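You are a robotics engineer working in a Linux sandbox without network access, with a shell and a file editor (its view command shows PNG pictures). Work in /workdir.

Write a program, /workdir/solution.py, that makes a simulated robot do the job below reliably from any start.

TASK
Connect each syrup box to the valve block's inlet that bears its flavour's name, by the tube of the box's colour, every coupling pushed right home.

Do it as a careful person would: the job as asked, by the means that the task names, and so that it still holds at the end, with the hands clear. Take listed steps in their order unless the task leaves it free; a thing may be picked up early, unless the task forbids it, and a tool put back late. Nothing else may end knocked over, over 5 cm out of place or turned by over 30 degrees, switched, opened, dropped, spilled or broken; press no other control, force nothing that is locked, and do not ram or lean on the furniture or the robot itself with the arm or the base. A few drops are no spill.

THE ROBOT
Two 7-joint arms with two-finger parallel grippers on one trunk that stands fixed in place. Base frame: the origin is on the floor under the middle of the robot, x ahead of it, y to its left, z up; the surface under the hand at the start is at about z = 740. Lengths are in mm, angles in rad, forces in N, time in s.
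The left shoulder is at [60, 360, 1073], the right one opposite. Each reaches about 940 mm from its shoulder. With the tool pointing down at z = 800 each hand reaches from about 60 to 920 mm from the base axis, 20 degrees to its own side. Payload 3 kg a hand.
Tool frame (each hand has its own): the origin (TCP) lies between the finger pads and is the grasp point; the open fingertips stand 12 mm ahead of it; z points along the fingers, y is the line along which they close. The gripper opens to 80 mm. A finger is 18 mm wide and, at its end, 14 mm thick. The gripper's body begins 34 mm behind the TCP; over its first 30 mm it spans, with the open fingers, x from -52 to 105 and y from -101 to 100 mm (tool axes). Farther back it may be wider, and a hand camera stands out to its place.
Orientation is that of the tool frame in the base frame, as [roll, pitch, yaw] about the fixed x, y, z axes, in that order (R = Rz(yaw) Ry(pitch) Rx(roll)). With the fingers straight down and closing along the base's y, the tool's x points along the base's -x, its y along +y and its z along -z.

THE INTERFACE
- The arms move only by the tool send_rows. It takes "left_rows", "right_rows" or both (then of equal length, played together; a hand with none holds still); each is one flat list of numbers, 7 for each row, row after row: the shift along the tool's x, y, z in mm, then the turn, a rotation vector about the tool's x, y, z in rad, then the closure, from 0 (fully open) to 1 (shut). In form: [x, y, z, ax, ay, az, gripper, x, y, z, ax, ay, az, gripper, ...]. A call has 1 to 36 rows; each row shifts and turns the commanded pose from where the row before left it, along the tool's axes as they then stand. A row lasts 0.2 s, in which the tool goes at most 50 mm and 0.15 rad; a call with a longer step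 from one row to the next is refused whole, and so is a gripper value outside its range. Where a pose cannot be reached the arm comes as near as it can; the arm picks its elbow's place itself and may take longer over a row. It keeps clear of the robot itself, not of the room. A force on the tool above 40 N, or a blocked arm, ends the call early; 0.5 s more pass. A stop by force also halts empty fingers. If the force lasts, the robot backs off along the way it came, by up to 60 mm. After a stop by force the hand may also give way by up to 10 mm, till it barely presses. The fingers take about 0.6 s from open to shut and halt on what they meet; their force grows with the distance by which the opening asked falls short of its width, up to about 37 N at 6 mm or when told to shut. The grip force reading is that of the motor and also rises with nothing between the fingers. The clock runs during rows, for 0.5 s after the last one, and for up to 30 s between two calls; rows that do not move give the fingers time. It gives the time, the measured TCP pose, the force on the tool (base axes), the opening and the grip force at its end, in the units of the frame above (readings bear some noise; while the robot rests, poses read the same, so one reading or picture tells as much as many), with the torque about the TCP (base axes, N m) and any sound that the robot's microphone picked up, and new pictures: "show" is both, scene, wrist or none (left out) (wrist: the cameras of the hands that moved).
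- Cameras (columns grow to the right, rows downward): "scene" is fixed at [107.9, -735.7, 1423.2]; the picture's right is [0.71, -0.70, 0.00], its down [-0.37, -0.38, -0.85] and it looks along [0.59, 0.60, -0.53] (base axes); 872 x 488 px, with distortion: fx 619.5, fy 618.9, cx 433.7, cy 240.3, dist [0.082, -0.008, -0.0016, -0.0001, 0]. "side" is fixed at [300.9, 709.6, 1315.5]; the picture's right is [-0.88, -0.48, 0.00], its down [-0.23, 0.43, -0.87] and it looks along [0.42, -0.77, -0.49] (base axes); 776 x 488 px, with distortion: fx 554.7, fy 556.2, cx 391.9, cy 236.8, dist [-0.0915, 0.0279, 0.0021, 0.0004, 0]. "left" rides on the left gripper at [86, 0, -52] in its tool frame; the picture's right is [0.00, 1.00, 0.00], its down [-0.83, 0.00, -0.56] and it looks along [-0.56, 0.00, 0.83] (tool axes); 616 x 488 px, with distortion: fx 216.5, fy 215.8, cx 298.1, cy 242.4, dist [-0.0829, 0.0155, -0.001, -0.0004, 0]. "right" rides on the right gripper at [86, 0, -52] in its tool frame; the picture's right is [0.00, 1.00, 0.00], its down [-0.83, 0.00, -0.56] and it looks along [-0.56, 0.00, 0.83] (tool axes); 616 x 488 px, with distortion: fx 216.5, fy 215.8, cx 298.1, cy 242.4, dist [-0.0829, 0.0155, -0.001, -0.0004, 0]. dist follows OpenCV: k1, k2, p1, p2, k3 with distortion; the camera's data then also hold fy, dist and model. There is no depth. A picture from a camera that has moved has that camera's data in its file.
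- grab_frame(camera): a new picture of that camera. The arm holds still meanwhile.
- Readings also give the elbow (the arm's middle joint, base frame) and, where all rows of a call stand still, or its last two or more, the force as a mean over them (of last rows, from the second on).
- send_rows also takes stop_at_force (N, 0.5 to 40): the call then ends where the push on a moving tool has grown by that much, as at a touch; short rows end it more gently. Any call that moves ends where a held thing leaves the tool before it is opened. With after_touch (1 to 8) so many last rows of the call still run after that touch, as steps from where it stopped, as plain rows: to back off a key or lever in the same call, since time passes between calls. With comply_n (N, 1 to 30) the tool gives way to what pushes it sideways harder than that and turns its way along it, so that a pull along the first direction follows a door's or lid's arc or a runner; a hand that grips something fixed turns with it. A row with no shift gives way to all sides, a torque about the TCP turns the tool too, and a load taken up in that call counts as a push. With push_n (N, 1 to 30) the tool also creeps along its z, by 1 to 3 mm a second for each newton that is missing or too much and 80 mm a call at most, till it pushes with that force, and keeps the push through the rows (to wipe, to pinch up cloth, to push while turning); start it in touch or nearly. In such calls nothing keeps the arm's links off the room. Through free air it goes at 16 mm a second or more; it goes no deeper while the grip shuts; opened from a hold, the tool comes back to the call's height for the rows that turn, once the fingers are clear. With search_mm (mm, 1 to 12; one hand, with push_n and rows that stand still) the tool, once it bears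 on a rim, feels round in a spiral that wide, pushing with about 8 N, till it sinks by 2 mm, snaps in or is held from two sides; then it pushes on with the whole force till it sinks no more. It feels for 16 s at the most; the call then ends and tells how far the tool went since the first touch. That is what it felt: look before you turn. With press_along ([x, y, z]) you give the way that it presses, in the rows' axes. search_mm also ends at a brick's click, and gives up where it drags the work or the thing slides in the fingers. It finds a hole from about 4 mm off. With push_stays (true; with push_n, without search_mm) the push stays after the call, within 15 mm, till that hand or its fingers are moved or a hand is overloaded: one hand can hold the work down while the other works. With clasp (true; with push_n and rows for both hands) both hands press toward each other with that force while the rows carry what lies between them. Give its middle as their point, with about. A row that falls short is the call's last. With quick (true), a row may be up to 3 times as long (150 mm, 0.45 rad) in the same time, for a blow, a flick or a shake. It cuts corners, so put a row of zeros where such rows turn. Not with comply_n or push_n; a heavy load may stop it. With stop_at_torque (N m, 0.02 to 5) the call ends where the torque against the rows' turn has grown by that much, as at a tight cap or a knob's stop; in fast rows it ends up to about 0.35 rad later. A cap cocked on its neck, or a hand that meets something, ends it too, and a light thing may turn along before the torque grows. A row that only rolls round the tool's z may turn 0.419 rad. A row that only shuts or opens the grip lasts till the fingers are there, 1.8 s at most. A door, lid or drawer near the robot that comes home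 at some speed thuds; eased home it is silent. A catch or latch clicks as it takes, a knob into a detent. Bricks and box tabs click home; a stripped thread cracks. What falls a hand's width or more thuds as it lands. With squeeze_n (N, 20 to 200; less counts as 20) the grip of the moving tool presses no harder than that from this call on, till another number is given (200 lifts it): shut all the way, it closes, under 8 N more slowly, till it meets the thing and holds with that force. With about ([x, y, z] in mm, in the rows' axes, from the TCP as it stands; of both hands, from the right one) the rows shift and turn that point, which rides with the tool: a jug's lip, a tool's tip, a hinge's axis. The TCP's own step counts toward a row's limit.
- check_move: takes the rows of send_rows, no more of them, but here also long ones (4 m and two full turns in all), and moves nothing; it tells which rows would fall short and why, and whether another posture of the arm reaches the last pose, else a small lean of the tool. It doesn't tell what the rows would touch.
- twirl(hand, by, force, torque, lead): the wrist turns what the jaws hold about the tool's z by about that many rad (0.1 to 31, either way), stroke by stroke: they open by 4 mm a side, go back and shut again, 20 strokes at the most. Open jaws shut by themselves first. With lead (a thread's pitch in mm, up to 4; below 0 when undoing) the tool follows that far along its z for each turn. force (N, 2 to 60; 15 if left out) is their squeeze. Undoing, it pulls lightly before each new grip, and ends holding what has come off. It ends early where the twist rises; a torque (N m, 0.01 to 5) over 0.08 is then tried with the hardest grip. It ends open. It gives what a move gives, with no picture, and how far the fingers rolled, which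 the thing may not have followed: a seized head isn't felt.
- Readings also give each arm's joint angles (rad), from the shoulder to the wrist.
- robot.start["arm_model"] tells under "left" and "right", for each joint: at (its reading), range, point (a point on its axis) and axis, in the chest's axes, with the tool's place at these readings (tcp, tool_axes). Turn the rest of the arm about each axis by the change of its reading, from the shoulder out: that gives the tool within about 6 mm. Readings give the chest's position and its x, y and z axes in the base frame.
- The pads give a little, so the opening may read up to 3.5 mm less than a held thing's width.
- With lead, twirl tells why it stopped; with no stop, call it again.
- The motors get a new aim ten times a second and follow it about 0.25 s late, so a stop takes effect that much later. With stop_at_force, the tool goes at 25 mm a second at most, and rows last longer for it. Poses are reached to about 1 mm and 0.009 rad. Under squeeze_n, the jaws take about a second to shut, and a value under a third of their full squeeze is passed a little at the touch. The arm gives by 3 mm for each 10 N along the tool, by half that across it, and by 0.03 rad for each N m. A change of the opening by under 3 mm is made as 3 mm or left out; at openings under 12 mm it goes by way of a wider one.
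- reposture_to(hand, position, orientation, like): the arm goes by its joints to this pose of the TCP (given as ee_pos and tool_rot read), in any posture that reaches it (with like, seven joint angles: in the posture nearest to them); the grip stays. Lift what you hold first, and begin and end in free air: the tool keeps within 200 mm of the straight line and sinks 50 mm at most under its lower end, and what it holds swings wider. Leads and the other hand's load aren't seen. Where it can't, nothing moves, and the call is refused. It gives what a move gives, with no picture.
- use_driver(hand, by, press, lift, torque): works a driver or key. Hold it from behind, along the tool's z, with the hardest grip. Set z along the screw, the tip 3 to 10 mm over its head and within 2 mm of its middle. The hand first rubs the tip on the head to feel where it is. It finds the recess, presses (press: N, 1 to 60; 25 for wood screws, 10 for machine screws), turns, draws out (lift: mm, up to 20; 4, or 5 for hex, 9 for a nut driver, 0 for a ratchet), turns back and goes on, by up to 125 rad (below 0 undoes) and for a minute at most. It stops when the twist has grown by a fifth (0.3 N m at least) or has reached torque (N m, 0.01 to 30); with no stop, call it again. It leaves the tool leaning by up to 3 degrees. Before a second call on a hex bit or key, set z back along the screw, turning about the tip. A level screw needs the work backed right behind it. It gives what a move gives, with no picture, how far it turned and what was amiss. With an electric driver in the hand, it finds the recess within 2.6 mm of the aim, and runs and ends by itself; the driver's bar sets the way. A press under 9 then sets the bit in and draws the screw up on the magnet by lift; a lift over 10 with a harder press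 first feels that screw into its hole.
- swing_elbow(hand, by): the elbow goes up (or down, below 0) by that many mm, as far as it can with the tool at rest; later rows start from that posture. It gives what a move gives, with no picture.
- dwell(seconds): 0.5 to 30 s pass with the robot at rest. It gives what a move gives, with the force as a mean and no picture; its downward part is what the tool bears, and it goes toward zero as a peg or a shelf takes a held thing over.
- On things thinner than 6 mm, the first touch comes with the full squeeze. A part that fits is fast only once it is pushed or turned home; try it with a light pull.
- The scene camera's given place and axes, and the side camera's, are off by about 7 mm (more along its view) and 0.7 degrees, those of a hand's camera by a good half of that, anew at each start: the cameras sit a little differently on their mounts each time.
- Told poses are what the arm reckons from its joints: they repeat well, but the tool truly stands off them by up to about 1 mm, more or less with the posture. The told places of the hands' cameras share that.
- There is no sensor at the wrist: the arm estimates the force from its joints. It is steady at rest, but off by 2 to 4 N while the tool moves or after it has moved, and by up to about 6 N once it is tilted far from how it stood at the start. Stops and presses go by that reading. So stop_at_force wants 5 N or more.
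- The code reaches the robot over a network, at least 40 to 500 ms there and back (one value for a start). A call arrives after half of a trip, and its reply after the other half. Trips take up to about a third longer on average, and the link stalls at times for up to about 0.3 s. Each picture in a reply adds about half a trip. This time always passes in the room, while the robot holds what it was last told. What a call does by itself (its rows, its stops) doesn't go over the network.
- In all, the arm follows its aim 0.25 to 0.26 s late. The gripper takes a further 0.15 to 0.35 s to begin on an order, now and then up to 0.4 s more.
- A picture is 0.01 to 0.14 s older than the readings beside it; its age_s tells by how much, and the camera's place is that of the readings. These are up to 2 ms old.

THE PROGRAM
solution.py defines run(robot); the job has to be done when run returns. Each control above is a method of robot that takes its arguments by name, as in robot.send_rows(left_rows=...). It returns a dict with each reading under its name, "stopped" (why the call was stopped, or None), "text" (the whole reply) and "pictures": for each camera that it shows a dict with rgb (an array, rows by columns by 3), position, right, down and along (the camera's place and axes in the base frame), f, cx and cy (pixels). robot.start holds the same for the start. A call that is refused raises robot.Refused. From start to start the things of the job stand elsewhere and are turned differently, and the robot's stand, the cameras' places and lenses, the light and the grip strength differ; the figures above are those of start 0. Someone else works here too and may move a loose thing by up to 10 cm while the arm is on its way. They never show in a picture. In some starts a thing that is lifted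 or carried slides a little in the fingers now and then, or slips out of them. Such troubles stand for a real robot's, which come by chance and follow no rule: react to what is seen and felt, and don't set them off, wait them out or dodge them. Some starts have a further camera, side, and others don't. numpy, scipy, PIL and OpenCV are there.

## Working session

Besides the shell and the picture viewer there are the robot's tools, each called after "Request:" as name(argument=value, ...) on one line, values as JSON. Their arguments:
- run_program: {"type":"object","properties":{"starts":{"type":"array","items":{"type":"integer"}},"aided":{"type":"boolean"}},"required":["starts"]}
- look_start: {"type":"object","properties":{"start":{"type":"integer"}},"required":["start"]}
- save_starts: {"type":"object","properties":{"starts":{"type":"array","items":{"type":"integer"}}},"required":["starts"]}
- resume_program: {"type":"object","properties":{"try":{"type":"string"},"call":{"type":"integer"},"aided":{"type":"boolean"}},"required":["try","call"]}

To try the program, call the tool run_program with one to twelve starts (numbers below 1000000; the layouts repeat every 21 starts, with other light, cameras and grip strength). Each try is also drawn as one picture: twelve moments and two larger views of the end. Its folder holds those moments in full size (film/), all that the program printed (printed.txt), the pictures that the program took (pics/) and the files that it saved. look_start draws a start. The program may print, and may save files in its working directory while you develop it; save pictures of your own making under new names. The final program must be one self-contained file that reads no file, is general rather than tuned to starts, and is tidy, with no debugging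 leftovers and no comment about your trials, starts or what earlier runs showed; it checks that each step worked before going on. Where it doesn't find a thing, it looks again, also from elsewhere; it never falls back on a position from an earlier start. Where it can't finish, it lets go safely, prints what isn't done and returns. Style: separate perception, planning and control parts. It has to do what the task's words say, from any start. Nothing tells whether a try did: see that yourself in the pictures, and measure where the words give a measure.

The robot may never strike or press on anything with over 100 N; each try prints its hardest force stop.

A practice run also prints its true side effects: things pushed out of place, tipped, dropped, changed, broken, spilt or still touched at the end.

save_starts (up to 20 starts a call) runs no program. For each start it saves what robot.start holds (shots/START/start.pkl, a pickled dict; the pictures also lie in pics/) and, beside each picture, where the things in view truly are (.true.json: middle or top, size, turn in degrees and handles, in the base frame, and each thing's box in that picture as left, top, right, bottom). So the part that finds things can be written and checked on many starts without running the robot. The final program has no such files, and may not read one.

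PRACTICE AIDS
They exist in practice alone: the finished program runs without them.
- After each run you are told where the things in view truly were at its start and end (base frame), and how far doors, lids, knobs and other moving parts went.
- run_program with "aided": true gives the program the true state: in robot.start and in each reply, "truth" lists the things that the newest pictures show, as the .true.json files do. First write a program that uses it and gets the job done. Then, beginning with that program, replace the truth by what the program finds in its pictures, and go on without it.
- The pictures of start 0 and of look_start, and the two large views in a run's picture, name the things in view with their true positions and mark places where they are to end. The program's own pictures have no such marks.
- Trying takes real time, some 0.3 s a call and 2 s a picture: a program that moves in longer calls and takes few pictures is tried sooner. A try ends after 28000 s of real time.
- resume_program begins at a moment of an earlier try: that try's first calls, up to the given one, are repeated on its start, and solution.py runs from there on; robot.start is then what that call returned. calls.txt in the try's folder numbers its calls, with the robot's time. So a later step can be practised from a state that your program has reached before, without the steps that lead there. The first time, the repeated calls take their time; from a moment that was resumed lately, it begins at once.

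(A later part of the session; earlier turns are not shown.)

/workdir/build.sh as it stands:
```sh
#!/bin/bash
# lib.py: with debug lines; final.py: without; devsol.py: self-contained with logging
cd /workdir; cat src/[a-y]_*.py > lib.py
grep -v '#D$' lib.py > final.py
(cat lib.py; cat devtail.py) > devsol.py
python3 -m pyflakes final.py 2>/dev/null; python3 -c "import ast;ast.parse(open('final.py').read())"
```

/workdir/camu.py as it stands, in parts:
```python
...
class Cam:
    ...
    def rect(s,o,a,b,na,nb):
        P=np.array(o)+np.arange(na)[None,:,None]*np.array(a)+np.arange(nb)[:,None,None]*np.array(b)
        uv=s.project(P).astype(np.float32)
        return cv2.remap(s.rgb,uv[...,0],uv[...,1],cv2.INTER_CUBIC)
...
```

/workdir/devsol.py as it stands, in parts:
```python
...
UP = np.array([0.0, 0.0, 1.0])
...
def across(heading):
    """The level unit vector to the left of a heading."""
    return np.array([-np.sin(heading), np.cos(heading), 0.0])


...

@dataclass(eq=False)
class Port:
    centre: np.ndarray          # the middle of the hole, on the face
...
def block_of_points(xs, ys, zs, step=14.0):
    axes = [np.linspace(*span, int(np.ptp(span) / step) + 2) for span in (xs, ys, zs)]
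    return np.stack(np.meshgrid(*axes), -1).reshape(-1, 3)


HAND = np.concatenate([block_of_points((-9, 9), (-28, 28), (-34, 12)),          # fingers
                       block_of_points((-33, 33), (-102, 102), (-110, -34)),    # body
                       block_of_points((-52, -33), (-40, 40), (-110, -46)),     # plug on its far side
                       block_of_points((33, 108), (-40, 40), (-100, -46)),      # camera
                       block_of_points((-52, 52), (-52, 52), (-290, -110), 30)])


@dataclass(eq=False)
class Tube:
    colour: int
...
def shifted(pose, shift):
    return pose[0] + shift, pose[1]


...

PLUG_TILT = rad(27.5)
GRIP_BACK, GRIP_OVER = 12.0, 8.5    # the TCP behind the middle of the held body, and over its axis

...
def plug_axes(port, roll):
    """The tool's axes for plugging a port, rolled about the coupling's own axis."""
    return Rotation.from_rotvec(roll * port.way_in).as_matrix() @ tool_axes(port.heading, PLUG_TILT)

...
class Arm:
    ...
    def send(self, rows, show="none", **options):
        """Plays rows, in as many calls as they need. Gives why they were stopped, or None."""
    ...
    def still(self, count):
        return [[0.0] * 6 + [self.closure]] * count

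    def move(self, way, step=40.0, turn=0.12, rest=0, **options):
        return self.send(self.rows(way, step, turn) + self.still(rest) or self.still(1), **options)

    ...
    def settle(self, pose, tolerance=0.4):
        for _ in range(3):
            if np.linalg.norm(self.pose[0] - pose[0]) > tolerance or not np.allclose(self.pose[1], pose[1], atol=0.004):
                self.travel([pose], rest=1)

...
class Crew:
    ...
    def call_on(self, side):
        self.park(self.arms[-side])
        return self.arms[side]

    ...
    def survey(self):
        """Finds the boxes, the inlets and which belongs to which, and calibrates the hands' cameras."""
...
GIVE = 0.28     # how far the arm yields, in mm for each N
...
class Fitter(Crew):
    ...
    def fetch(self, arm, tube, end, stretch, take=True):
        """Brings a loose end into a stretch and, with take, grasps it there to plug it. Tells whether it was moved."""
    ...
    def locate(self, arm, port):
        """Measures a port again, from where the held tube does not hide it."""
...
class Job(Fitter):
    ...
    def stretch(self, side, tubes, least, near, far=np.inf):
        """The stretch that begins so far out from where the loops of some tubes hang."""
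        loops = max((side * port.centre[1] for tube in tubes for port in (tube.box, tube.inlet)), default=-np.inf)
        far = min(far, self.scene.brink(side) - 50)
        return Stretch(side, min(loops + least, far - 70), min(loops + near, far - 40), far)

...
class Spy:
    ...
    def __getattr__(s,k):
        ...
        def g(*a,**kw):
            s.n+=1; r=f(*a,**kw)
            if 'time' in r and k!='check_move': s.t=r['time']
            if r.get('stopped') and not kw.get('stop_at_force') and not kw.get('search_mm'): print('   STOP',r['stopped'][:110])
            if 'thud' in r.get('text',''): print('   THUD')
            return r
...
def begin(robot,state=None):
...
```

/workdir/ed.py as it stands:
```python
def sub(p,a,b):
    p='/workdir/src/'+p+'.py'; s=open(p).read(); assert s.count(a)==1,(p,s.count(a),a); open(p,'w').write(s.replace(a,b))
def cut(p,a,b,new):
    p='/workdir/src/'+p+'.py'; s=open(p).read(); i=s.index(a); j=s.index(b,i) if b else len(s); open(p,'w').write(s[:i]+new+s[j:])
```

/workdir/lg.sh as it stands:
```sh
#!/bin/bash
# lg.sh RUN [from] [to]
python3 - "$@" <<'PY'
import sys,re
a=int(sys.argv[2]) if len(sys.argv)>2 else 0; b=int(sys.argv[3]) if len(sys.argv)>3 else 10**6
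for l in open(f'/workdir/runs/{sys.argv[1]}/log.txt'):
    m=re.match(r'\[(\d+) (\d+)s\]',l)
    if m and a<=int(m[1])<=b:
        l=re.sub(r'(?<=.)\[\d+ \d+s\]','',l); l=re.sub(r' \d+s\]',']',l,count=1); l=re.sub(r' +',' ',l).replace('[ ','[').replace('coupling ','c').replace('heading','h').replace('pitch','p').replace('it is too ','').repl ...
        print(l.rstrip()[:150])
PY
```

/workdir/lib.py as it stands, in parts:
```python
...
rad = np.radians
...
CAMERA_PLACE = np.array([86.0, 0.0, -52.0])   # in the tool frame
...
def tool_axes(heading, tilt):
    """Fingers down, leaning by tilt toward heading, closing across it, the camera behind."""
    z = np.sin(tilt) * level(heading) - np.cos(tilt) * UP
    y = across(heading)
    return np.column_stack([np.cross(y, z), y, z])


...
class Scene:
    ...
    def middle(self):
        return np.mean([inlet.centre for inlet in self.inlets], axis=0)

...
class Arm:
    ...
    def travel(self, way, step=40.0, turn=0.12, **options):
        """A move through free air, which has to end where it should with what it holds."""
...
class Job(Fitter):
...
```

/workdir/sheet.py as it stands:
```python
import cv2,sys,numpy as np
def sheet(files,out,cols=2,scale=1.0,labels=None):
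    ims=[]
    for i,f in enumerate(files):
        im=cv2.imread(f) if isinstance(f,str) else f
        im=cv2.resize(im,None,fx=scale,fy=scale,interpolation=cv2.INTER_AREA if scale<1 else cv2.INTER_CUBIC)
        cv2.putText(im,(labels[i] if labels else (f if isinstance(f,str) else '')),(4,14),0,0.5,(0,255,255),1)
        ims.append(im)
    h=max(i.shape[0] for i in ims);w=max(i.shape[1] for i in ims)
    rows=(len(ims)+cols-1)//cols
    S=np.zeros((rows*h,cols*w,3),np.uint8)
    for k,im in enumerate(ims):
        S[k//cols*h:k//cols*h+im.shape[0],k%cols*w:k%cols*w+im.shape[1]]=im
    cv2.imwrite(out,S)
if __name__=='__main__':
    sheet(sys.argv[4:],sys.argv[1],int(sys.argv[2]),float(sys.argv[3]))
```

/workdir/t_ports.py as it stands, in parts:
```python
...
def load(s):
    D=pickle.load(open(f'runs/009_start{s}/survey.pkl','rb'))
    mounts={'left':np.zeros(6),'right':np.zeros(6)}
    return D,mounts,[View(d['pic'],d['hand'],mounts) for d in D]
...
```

View /workdir/view/a.jpg

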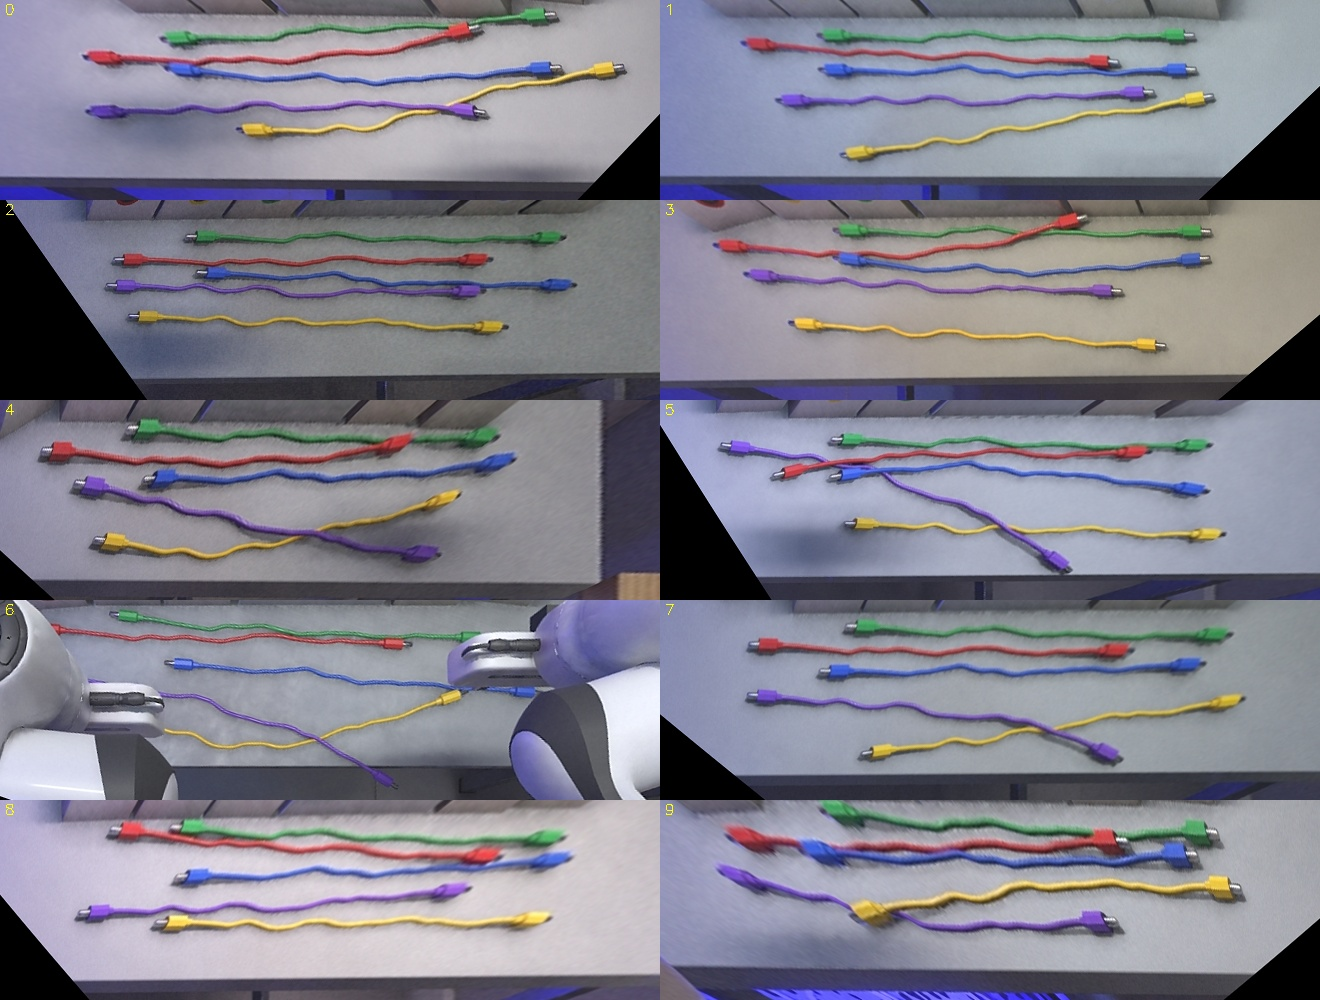

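View /workdir/view/b.jpg

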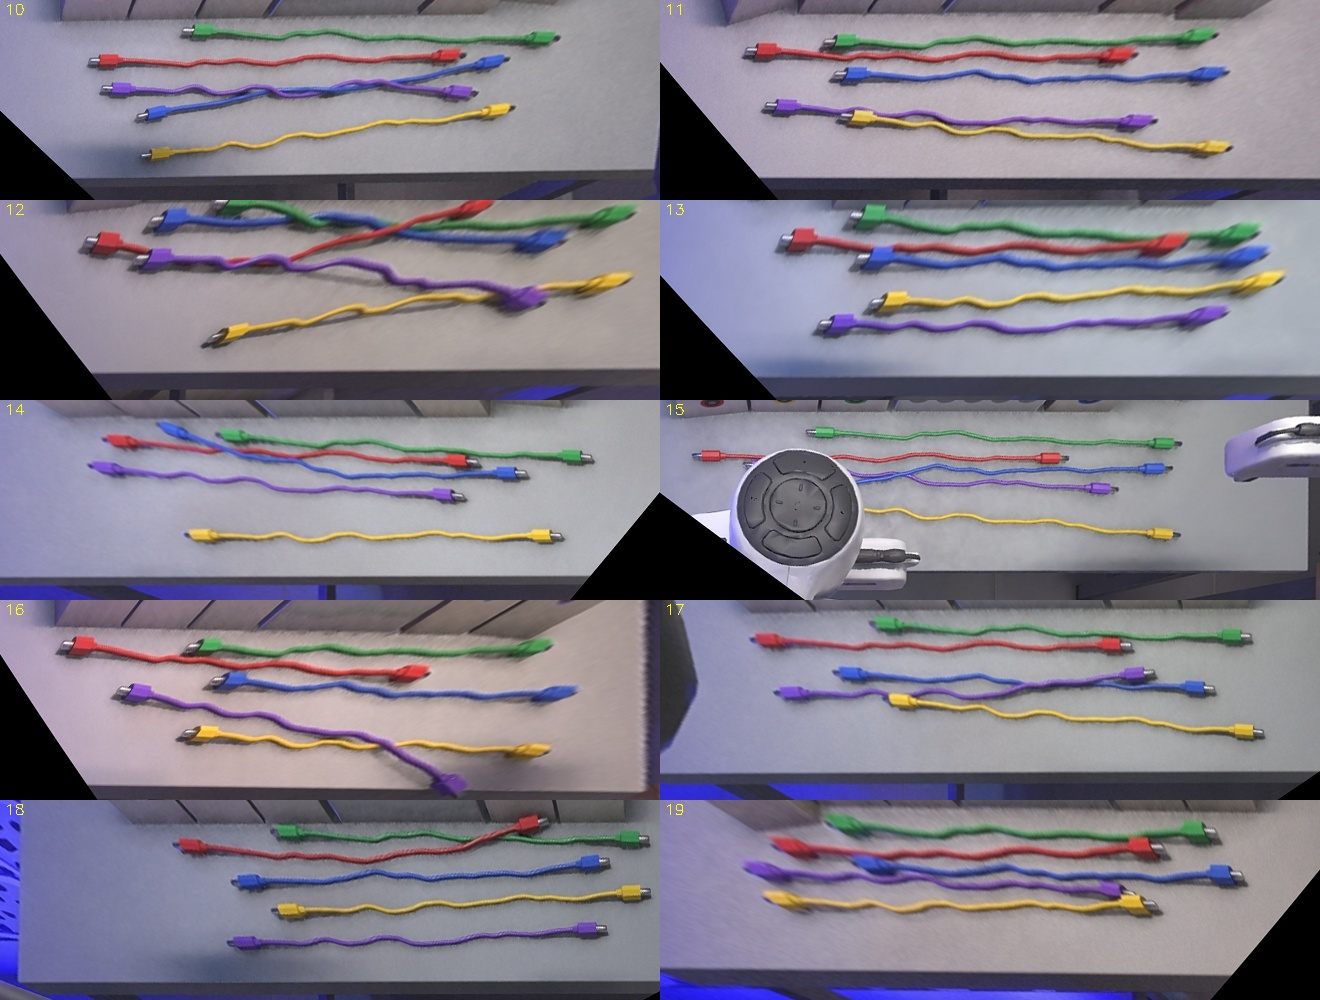

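```bash
cd /workdir; ./lg.sh 027_start25 255 330; echo; ./lg.sh 027_start40 95 135;  ./lg.sh 027_start40 285 672; echo; ./lg.sh 027_start37 130 150; echo; ./lg.sh 027_start22 385 500
```

```text
[256] grip [-0.5 -0.1 -1.9] [-0.4 1 1.3] 28.1
[267] c2 at [637.3 374.8 749.3], h 111 p 0: no room fingers
[268] -> [659 330] False by [-90 0]
[275] grip [0 0 -2] [1 0 1.4] 28.1
[283] c2 at [634 345.3 749.3], h 115 p 0: no room fingers
[284] -> [665 405] False by [-90 0]
[291] grip [-0.4 -0.3 -2.1] [0.3 -0.5 1.5] 28.1
[293] THUD
[293] MISHAP the tube slipped out of the fingers
[306] == tube 2
[310] c0 at [672.1 604.8 749.3], h 102 p 0: None
[313] c1 at [625.9 515.2 749.3], h 83 p 0: None
[313] saved
[316] c2 at [656.3 405.2 749.3], h 104 p 0: None
[322] grip [0.4 -0.2 -0 ] [-0.5 -0.1 0.3] 14.8

[98] c2 at [593.5 186.7 748.4], h 107 p 0: None
[106] grip [0.4 -0.4 0.2] [1 0.4 0.2] 14.8
[108] port off by [-0.3 -0.1 0 ]
[123] found 10.4 off [0 -0.7 -0.4] 10.6/-9 12.1/-13 15.2/-6! 15.5/-8 15.5/-2 15.4/8 15.5/-8 15.5/-0 True
[125] saved
[130] MISHAP the cis not where it was expected
[293] port off by [0.3 0.3 0 ]
[309] found 10.4 off [0 0.5 2.1] 10.4/-10 11.9/-9 13.1/-13 16.8/-5! 16.8/-8 16.8/-1 16.8/4 16.8/-5 16.8/-0 True
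[311] saved
[314] MISHAP the cis not where it was expected
[329] == tube 4
[329] MISHAP no loose end of the tube is in sight
[345] == tube 4
[345] MISHAP no loose end of the tube is in sight
[360] == tube 4
[360] MISHAP no loose end of the tube is in sight
[376] == tube 4
[376] MISHAP no loose end of the tube is in sight
[391] == tube 4
[391] MISHAP no loose end of the tube is in sight
[407] == tube 1
[411] c0 at [647 308.3 748.4], h 88 p 0: no room fingers
[412] -> [643 456] False by [-90 0]
[416] grip [1.6 0.1 0.8] [1.7 0.8 4.6] 28.1
[418] THUD
[418] the tube caught [644 456 830] [1.1 1.8 -1 ]
[419] MISHAP the tube slipped out of the fingers
[432] == tube 1
[436] c0 at [639.1 460.5 748.4], h 91 p 0: None
[436] saved
[439] c1 at [633.5 278.8 748.4], h 89 p 0: no room fingers
[440] -> [625 279] True by [-90 0]
[446] grip [-0.1 0.6 -1.5] [-0.6 1.1 1.8] 28.1
[457] c1 at [626 278.6 748.4], h 91 p 0: None
[465] grip [-0.2 -0.8 0.5] [0.1 2.6 -0.7] 14.8
[474] port off by [1.2 -0.2 0 ]
[489] found 10.8 off [-0 -0.3 -0.8] 11.1/-10 12.3/-11 15.9/-3! 16.2/-11 16.2/1 16.0/7 16.2/-12 16.1/2 True
[491] saved
[494] c1 at [591.9 324.3 748.4], h 84 p 0: None
[502] grip [-0.3 0.4 -0.5] [0.2 2.7 -0.9] 14.8
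[504] port off by [0.2 -0.4 0 ]
[521] found 9.9 off [0 -0.3 -0.2] 10.0/-9 11.6/-11 14.0/-7 16.6/-10! 16.8/-12 16.5/0 16.3/4 13.8/-5 13.8/-5 True
[523] saved
[523] == tube 0
[523] saved
[526] c0 at [672.7 463.3 748.4], h 82 p 0: None
[528] STOP stopped in row 9 (left hand): the force on the tool passed its limit at 40 N (the readings are from after the
[528] MISHAP the left arm was stopped: stopped in row 9 (left hand): the force on the tool passed its limit at 40 N (the readings are from after the s
[548] box looked for 0 False Port(centre=array([761.1, 300.9, 792.5]), on_box=True, h=0.13962634015954636, plugged=False)
[548] == tube 0
[548] saved
[551] c0 at [672.6 462.9 748.4], h 83 p 0: None
[553] STOP stopped in row 10 (left hand): the force on the tool passed its limit at 40 N (the readings are from after the
[553] MISHAP the left arm was stopped: stopped in row 10 (left hand): the force on the tool passed its limit at 40 N (the readings are from after the 
[571] box looked for 0 False Port(centre=array([761.1, 300.9, 792.5]), on_box=True, h=0.13962634015954636, plugged=False)
[571] == tube 0
[571] saved
[576] c0 at [672.8 463.3 748.4], h 83 p 0: None
[578] STOP stopped in row 16 (left hand): the force on the tool passed its limit at 40 N (the readings are from after the
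[578] MISHAP the left arm was stopped: stopped in row 16 (left hand): the force on the tool passed its limit at 40 N (the readings are from after the 
[597] box looked for 0 False Port(centre=array([761.1, 300.9, 792.5]), on_box=True, h=0.13962634015954636, plugged=False)
[597] == tube 0
[597] saved
[600] c0 at [672.8 462.8 748.4], h 83 p 0: no room fingers
[601] hauling it to [681 510] from [667.4 406.1 746.4] [83 0 0] False
[602] STOP stopped in row 11 (left hand): the force on the tool passed its limit at 40 N (the readings are from after the
[602] MISHAP the left arm was stopped: stopped in row 11 (left hand): the force on the tool passed its limit at 40 N (the readings are from after the 
[621] box looked for 0 False Port(centre=array([761.1, 300.9, 792.5]), on_box=True, h=0.13962634015954636, plugged=False)
[621] == tube 0
[621] saved
[626] c0 at [673 463.4 748.4], h 83 p 0: None
[628] STOP stopped in row 16 (left hand): the force on the tool passed its limit at 40 N (the readings are from after the
[628] MISHAP the left arm was stopped: stopped in row 16 (left hand): the force on the tool passed its limit at 40 N (the readings are from after the 
[647] box looked for 0 False Port(centre=array([761.1, 300.9, 792.5]), on_box=True, h=0.13962634015954636, plugged=False)
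[647] == tube 0
[647] saved
[650] c0 at [672.8 462.9 748.4], h 82 p 0: None
[652] STOP stopped in row 14 (left hand): the force on the tool passed its limit at 40 N (the readings are from after the
[652] MISHAP the left arm was stopped: stopped in row 14 (left hand): the force on the tool passed its limit at 40 N (the readings are from after the 
[670] box looked for 0 False Port(centre=array([761.1, 300.9, 792.5]), on_box=True, h=0.13962634015954636, plugged=False)
[672] Not done: the tube of box 1 from the left is not in its box.
[672] Not done: the tube of box 1 from the left is not in its inlet.
[672] Not done: the tube of box 5 from the left is not in its box.

[131] found 10.8 off [0 -0.4 -0.6] 10.8/-10 12.3/-10 13.3/-11 17.1/-7 20.2/-7! 20.2/-12 20.2/2 20.1/6 20.1/-9 20.1/1 True
[133] saved
[141] c2 at [721.3 -216.5 751.3], h -37 p -2: no room fingers
[142] -> [647 -217] False by [83 26]
[146] STOP stopped in row 1 (right hand): the force on the tool passed its limit at 40 N (the readings are from after the
[146] grip [0.1 0.4 -0.2] [-0.5 -0.8 4.2] 32.3
[147] MISHAP the tube slipped out of the fingers

[402] found 3.6 off [0 6.4 -1.6] 3.7/-13 3.8/-12 4.2/-13 4.8/-13 6.0/-17 6.8/-17 7.6/-17 8.4/-20 9.6/-19 11.7/-18 13.7/-22 13.6/-11 13.2/-5 10.4/-1 Fa
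[403] port off by [-0.9 -0 0 ]
[419] STOP stopped in row 2 (right hand): the force on the tool passed its limit at 40 N (the readings are from after the
[421] STOP stopped in row 3 (right hand): the force on the tool passed its limit at 40 N (the readings are from after the
[425] found 13.5 off [0 5.6 -2.4] 13.6/-12 13.8/-15 14.0/-15 14.7/-16 15.6/-16 16.6/-17 18.4/-15 20.5/-13 21.2/-1 24.3/-15 25.5/-1 25.7/-6 25.5/-2 24.
[425] MISHAP the cdid not take in the port
[448] == tube 4
[448] saved
[451] c4 at [606.2 -502.9 748.8], h -97 p 0: None
[459] grip [-0.1 -0.1 0.3] [0.7 -1.2 0.3] 14.8
[468] port off by [3.5 -2.6 0 ]
[469] port off by [3.5 -2.6 0 ]
[486] found 12.1 off [0 0.5 -2.6] 12.1/-10 12.9/-11 14.0/-11 15.1/-17 18.4/-8! 18.4/-11 18.4/-2 18.3/7 18.3/-6 18.3/-1 True
[488] saved
[491] c4 at [627.6 -510.9 750.9], h -52 p 4: its nose points up
[492] -> [629 -511] False by [90 0]
[497] STOP stopped in row 1 (right hand): the force on the tool passed its limit at 40 N (the readings are from after the
[497] grip [0.8 -0.2 -2.1] [-0.1 0 -0.7] 28.6
[498] the tube caught [628 -512 773] [0.8 0.5 -1 ]
[499] MISHAP the tube slipped out of the fingers
```

```bash
cd /workdir; python3 - <<'E'
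from sheet import sheet
import glob
fs=sorted(glob.glob('runs/027_start40/film/*.png'))
print(fs)
sheet([fs[0],fs[4],fs[7],fs[-2]],'view/a.jpg',2,0.8)
E
python3 - <<'E'
import sys,pickle,glob
sys.path.insert(0,'/workdir')
import lib,numpy as np
for r in (21,22,25,31,34,37,40,49):
    fs=sorted(glob.glob(f'/workdir/runs/027_start{r}/state*.pkl'),key=lambda f:int(f.split('state')[-1][:-4]))
    s=pickle.load(open(fs[0],'rb'))['scene']
    print(r,[(*b.centre[:2].round().astype(int).tolist(),round(np.degrees(b.heading))) for b in s.boxes],s.middle.round())
E
```

```text
['runs/027_start40/film/00_0s.png', 'runs/027_start40/film/01_49s.png', 'runs/027_start40/film/02_101s.png', 'runs/027_start40/film/03_179s.png', 'runs/027_start40/film/04_282s.png', 'runs/027_start40/film/05_391s.png', 'runs/027_start40/film/06_611s.png', 'runs/027_start40/film/07_811s.png', 'runs/027_start40/film/08_1057s.png', 'runs/027_start40/film/09_1344s.png', 'runs/027_start40/film/10_1573s.png', 'runs/027_start40/film/11_1856s.png']
21 [(836, 305, 2), (795, 189, 0), (795, 79, 0), (795, -280, 0), (823, -393, -2)] [ 795. -100.  792.]
22 [(796, 350, 0), (795, 240, 0), (795, 130, 0), (795, -230, 0), (796, -342, -4)] [795. -50. 793.]
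25 [(789, 448, 31), (795, 340, 0), (795, 230, 0), (795, -130, 0), (788, -249, 0)] [795.  50. 793.]
31 [(795, 348, 0), (795, 238, 0), (795, 128, 0), (795, -231, 0), (813, -345, -6)] [795. -51. 793.]
34 [(823, 309, 13), (795, 190, 0), (795, 80, 0), (795, -280, 0), (826, -396, -12)] [ 795. -100.  793.]
37 [(795, 350, 0), (795, 240, 0), (795, 130, 0), (795, -230, 0), (792, -346, -4)] [795. -50. 793.]
40 [(761, 301, 8), (795, 191, 0), (796, 80, 0), (795, -280, 0), (796, -390, 0)] [ 795. -100.  792.]
49 [(830, 357, 9), (796, 240, 0), (796, 130, 0), (796, -231, 0), (796, -341, 0)] [796. -50. 792.]
```

View /workdir/view/a.jpg

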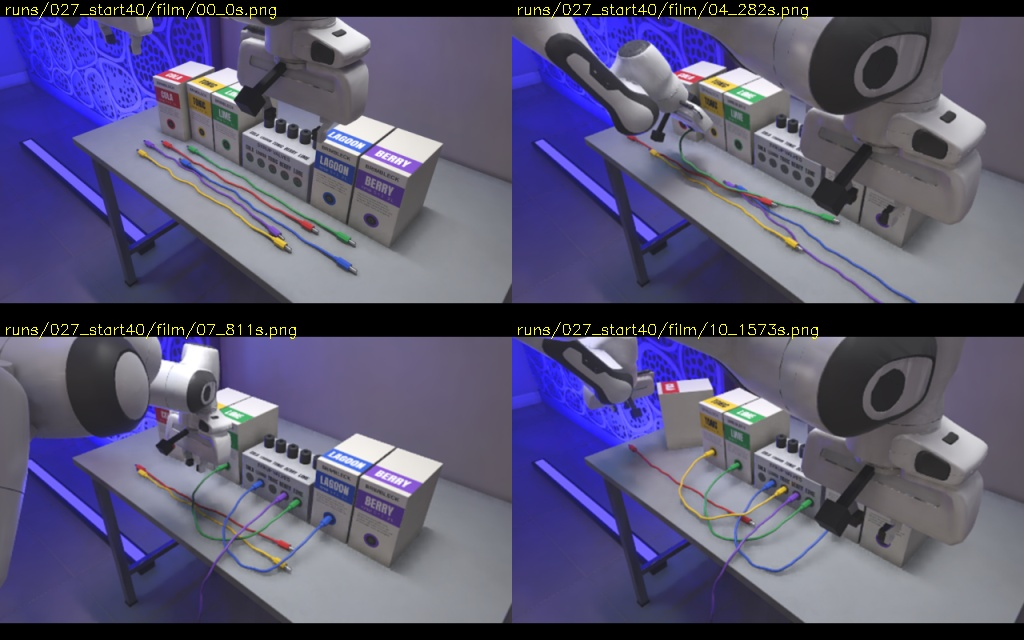

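```bash
cd /workdir; grep -E '^(411|419|432|439|474|504|523|526|528|548) ' runs/027_start40/calls.txt; python3 - <<'E'
import glob,json,os
from sheet import sheet
fs=sorted(glob.glob('runs/027_start40/pics/*left.png'),key=lambda f:int(os.path.basename(f).split('_')[0]))
sel=[f for f in fs if json.load(open(f[:-4]+'.json'))['position'][1]>300]
print([os.path.basename(f)[:3] for f in sel])
for f in sel[::6]:
    t=f[:-4]+'.true.json'
    if os.path.exists(t):
        d=json.load(open(t)); print(os.path.basename(f),d['time_s'],[(x['name'],x['centre'],x.get('yaw')) for x in d['things'] if 'box' in x['name']])
E
```

```text
411 1127.7 s send_rows
419 1152.8 s send_rows
432 1178.5 s send_rows
439 1227.7 s send_rows
474 1321.9 s send_rows
504 1374.1 s send_rows
523 1405.3 s send_rows
526 1412.0 s send_rows
528 1417.5 s send_rows
548 1480.1 s send_rows
['006', '017', '019', '037', '058', '059', '060', '061', '098', '099', '100', '101', '167', '168', '366', '367', '383', '384', '399', '400', '416', '417', '432', '433', '449', '450', '463', '464', '467', '476', '477', '489', '490', '491', '492', '512', '550', '551', '581', '582', '583', '586', '589', '590', '605', '606', '607', '608', '609', '611', '615', '616', '629', '630', '633', '634', '635', '637', '641', '642', '656', '657', '658', '659', '660', '665', '666', '681', '682', '685', '686', '687', '689', '692', '693', '708', '709', '710', '711', '712', '714', '717', '718', '732', '733']
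```

```bash
cd /workdir; python3 - <<'E'
from sheet import sheet
sheet([f'runs/027_start40/pics/{n}_left.png' for n in ('463','490','512','550','581','583')],'view/a.jpg',3,0.7,['463','490','512','550','581','583'])
E
ls runs/027_start40/pics | tail -5
```

```text
731_left.png
732_left.json
732_left.png
733_left.json
733_left.png
```

View /workdir/view/a.jpg

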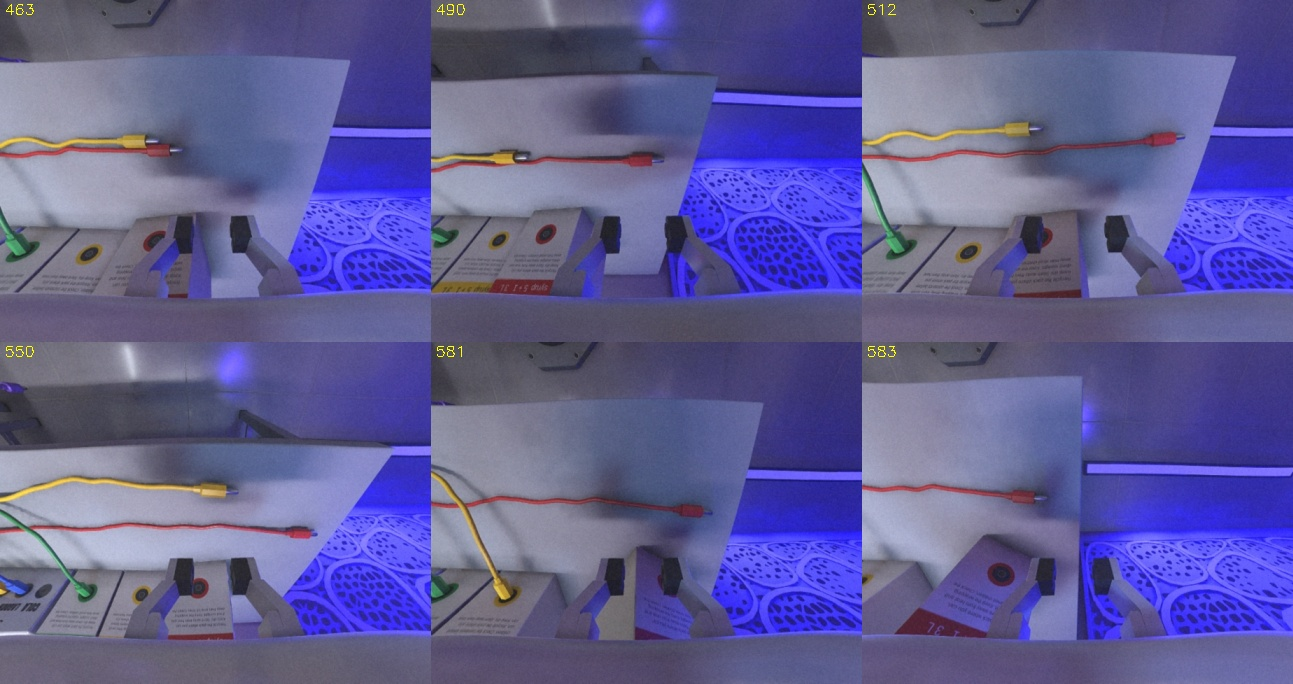

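```bash
cd /workdir; ./build.sh; cp solution.py solution_027.py; (cat lib.py; cat <<'E'
def run(robot):
    job=Job(robot); L,R=job.arms[1],job.arms[-1]
    L.closure=1-15/80
    P=np.array([560.,130,1020])
    A=tool_axes(rad(90),rad(56))
    R.travel([(np.array([560,-330,1150.]),tool_axes(rad(90),rad(20)))])
    L.travel([(P,tool_axes(0,0))])
    R.travel([(np.array([560,-170,1080.])-A@CAMERA_PLACE,A)])
    import pickle; out=[]
    for h in (0,45,90,-45,-90):
        L.travel([(P,tool_axes(rad(h),0))],rest=2)
        r=robot.grab_frame(camera='right')
        out.append((L.pose,r['pictures']['right']))
    pickle.dump(out,open('hand.pkl','wb'))
E
) > solution.py
```

```text
(no output)
```

Request:
run_program(starts=[0], aided=true)

```text
start 0: the program ran to its end; ended at 25 s after 13 calls; force stops 0; side effects: none; picture: runs/028_start0/film.png
truly, at the start (base frame, mm): red tube middle [730.0, 8.0, 744.0]; red coupling middle [718.0, 281.0, 748.0], turned 100.0 degrees; red coupling middle [769.0, -263.0, 748.0], turned 71.0 degrees; yellow tube middle [654.0, -217.0, 744.0]; yellow coupling middle [610.0, 52.0, 748.0], turned 9.0 degrees; yellow coupling middle [711.0, -484.0, 748.0], turned 50.0 degrees; green tube middle [773.0, -106.0, 744.0]; green coupling middle [749.0, 167.0, 748.0], turned 91.0 degrees; green coupling middle [794.0, -379.0, 748.0], turned 15.0 degrees; blue tube middle [698.0, -114.0, 744.0]; blue coupling middle [702.0, 160.0, 748.0], turned 43.0 degrees; blue coupling middle [711.0, -387.0, 748.0], turned 48.0 degrees; purple tube middle [649.0, 3.0, 744.0]; purple coupling middle [635.0, 276.0, 748.0], turned 17.0 degrees; purple coupling middle [643.0, -271.0, 748.0], turned -95.0 degrees; tonic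 syrup box middle [880.0, 190.0, 840.0], turned -90.0 degrees
truly, at the end (base frame, mm): red tube middle [730.0, 8.0, 744.0]; red coupling middle [718.0, 281.0, 748.0], turned 100.0 degrees; red coupling middle [769.0, -263.0, 748.0], turned 71.0 degrees; yellow tube middle [654.0, -217.0, 744.0]; yellow coupling middle [610.0, 52.0, 748.0], turned 9.0 degrees; yellow coupling middle [711.0, -484.0, 748.0], turned 50.0 degrees; green tube middle [773.0, -106.0, 744.0]; green coupling middle [749.0, 167.0, 748.0], turned 91.0 degrees; green coupling middle [794.0, -379.0, 748.0], turned 15.0 degrees; blue tube middle [698.0, -114.0, 744.0]; blue coupling middle [702.0, 160.0, 748.0], turned 43.0 degrees; blue coupling middle [711.0, -387.0, 748.0], turned 48.0 degrees; purple tube middle [649.0, 3.0, 744.0]; purple coupling middle [635.0, 276.0, 748.0], turned 17.0 degrees; purple coupling middle [643.0, -271.0, 748.0], turned -95.0 degrees; lime syrup box middle [880.0, 80.0, 840.0], turned -90.0 degrees
```

```bash
cd /workdir; cat > t_hand.py <<'E'
import pickle
from camu import *
from sheet import sheet
out=pickle.load(open('runs/028_start0/hand.pkl','rb'))
ims=[]
for k,ax in ((0,0),(2,1),(1,None),(4,1)):
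    (p,R),pic=out[k]; c=Cam(pic)
    if ax is None:
        ims.append(pic['rgb'][:,:,::-1].copy()); continue
    s=2.2
    im=c.rect(p-130*R[:,ax]-200*R[:,2],R[:,ax]/s,R[:,2]/s,int(260*s),int(220*s))[:,:,::-1].copy()
    for v in range(-120,121,20):
        cv2.line(im,(int((v+130)*s),0),(int((v+130)*s),8),(0,255,0)); cv2.putText(im,str(v),(int((v+130)*s)-10,30),0,0.35,(0,255,0))
    for v in range(-180,21,20):
        cv2.line(im,(0,int((v+200)*s)),(8,int((v+200)*s)),(0,255,0)); cv2.putText(im,str(v),(10,int((v+200)*s)+4),0,0.35,(0,255,0))
    ims.append(im); print((c.p-p)@R)
sheet(ims,'view/a.jpg',2,1,['']*4)
E
python3 t_hand.py
```

```text
[  -1.37779123 -300.0214557   -60.37779235]
[ 2.99921994e+02  3.56133255e-02 -6.07002981e+01]
[-3.00519454e+02  2.74019598e-01 -5.93989283e+01]
```

View /workdir/view/a.jpg

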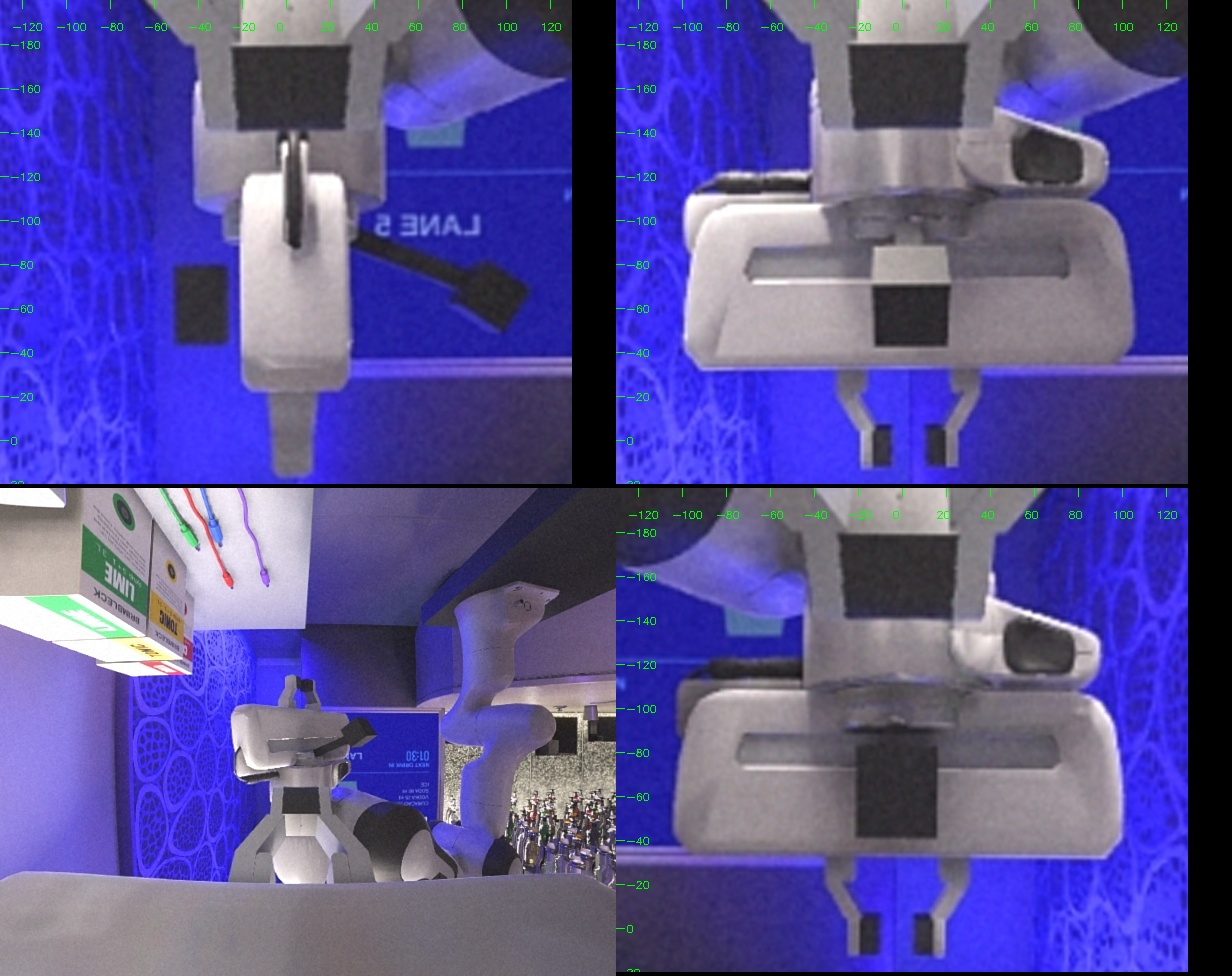

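```bash
cd /workdir; cp -r src src_v2; python3 - <<'E'
from ed import *
cut('f_scene','HAND = np.concatenate','@dataclass(eq=False)\nclass Tube','''HAND = np.concatenate([block_of_points((-9, 9), (-28, 28), (-34, 12)),          # fingers
                       block_of_points((-20, 20), (-101, 101), (-60, -35)),     # body, front
                       block_of_points((-32, 32), (-101, 101), (-150, -62)),    # body, back
                       block_of_points((-53, -32), (-18, 18), (-80, -45)),      # block on its far side
                       block_of_points((32, 100), (-18, 18), (-90, -49)),       # camera
                       block_of_points((-52, 52), (-52, 52), (-290, -110), 30)])


''')
sub('g_grasps','PLUG_TILT = rad(27.5)\nGRIP_BACK, GRIP_OVER = 12.0, 8.5','PLUG_TILT = rad(30)\nGRIP_BACK, GRIP_OVER = 14.0, 8.5')
E
python3 - <<'E'
s=open('/workdir/devtail.py').read()
s=s.replace("""            if 'time' in r and k!='check_move'""","""            if r.get('pictures'): open('shots.txt','a').write(f'{s.n}\\n'*len(r['pictures']))
            if 'time' in r and k!='check_move'""")
open('/workdir/devtail.py','w').write(s)
E
./build.sh; (cat devsol.py; cat <<'E'

def trial(job,arm,port,name,W,pushes):
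    job.locate(arm,port)
    axes=plug_axes(port,0)
    def pose(d): return port.centre+d*port.way_in-axes@arm.tip,axes
    def depth(): return float((arm.pose[0]-pose(0)[0])@port.way_in)
    def press(push,wig=()):
        T=arm.pose[1].T
        rows=[[*T@(GIVE*(arm.force-f0+push*port.way_in)),0,0,0,1.0]]
        B=np.column_stack([port.way_in,across(port.heading),UP])
        rows+=[[0,0,0,*T@B@np.radians(w),1.0] for w in wig]
        arm.send(rows+arm.still(2),about=(arm.tip-7*T@port.way_in).tolist())
        sn='snap' in arm.reply['text']
        log.append(f"{push}:{depth():.1f}/{(arm.force-f0)@port.way_in:.0f}{'!'*sn}")
        return sn
    arm.travel([shifted(pose(-45),25*UP),pose(-30)],20.0,rest=1)
    arm.move([pose(-8)],5.0,stop_at_force=10.0,rest=1); arm.settle(pose(-8)); f0=arm.force
    arm.send(arm.still(3),push_n=8.0,search_mm=6.0,press_along=(axes.T@port.way_in).tolist())
    log=[f"{name} found {depth():.1f} {(arm.pose[0]-pose(depth())[0]).round(1)[1:]}"]; found=depth()
    for push in pushes:
        if press(push,W if push>12 else ()) or depth()>found+10: break
    press(0)
    print(*log)
    arm.move([pose(-30)],3.0)
def run(robot):
    spy,job=begin(robot)
    job.survey()
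    tube=job.scene.tubes[2]; arm=job.call_on(1)
    job.fetch(arm,tube,tube.outer_end,job.stretch(1,[],100,160))
    arm.travel([shifted(arm.pose,30*UP)],10.0)
    tw=lambda a:[(a/2,0,0)]*2+[(-a/2,0,0)]*4+[(a/2,0,0)]*2
    nod=lambda a:[(0,a,0),(0,-a,0),(0,-a,0),(0,a,0)]*2
    cone=lambda a:[(0,a*x,a*y) for x,y in [(1, 0), (-1, 1), (-1, -1), (1, -1), (1, 1), (-1, 1), (-1, -1), (1, -1), (0, 1)]]
    P=(12,14,15,16,17,18,19,20,21,22,23)
    for name,W in (('nod2',nod(2)),('twist8',tw(8)),('twist4',tw(4)),('nod+tw',[np.add(a,b) for a,b in zip(tw(6),nod(1.5))]),('cone1',cone(1)),('none',[]),('nod3',nod(3))):
        trial(job,arm,tube.box,name,W,P)
    job.locate(arm,tube.box)
E
) > solution.py
```

```text
(no output)
```

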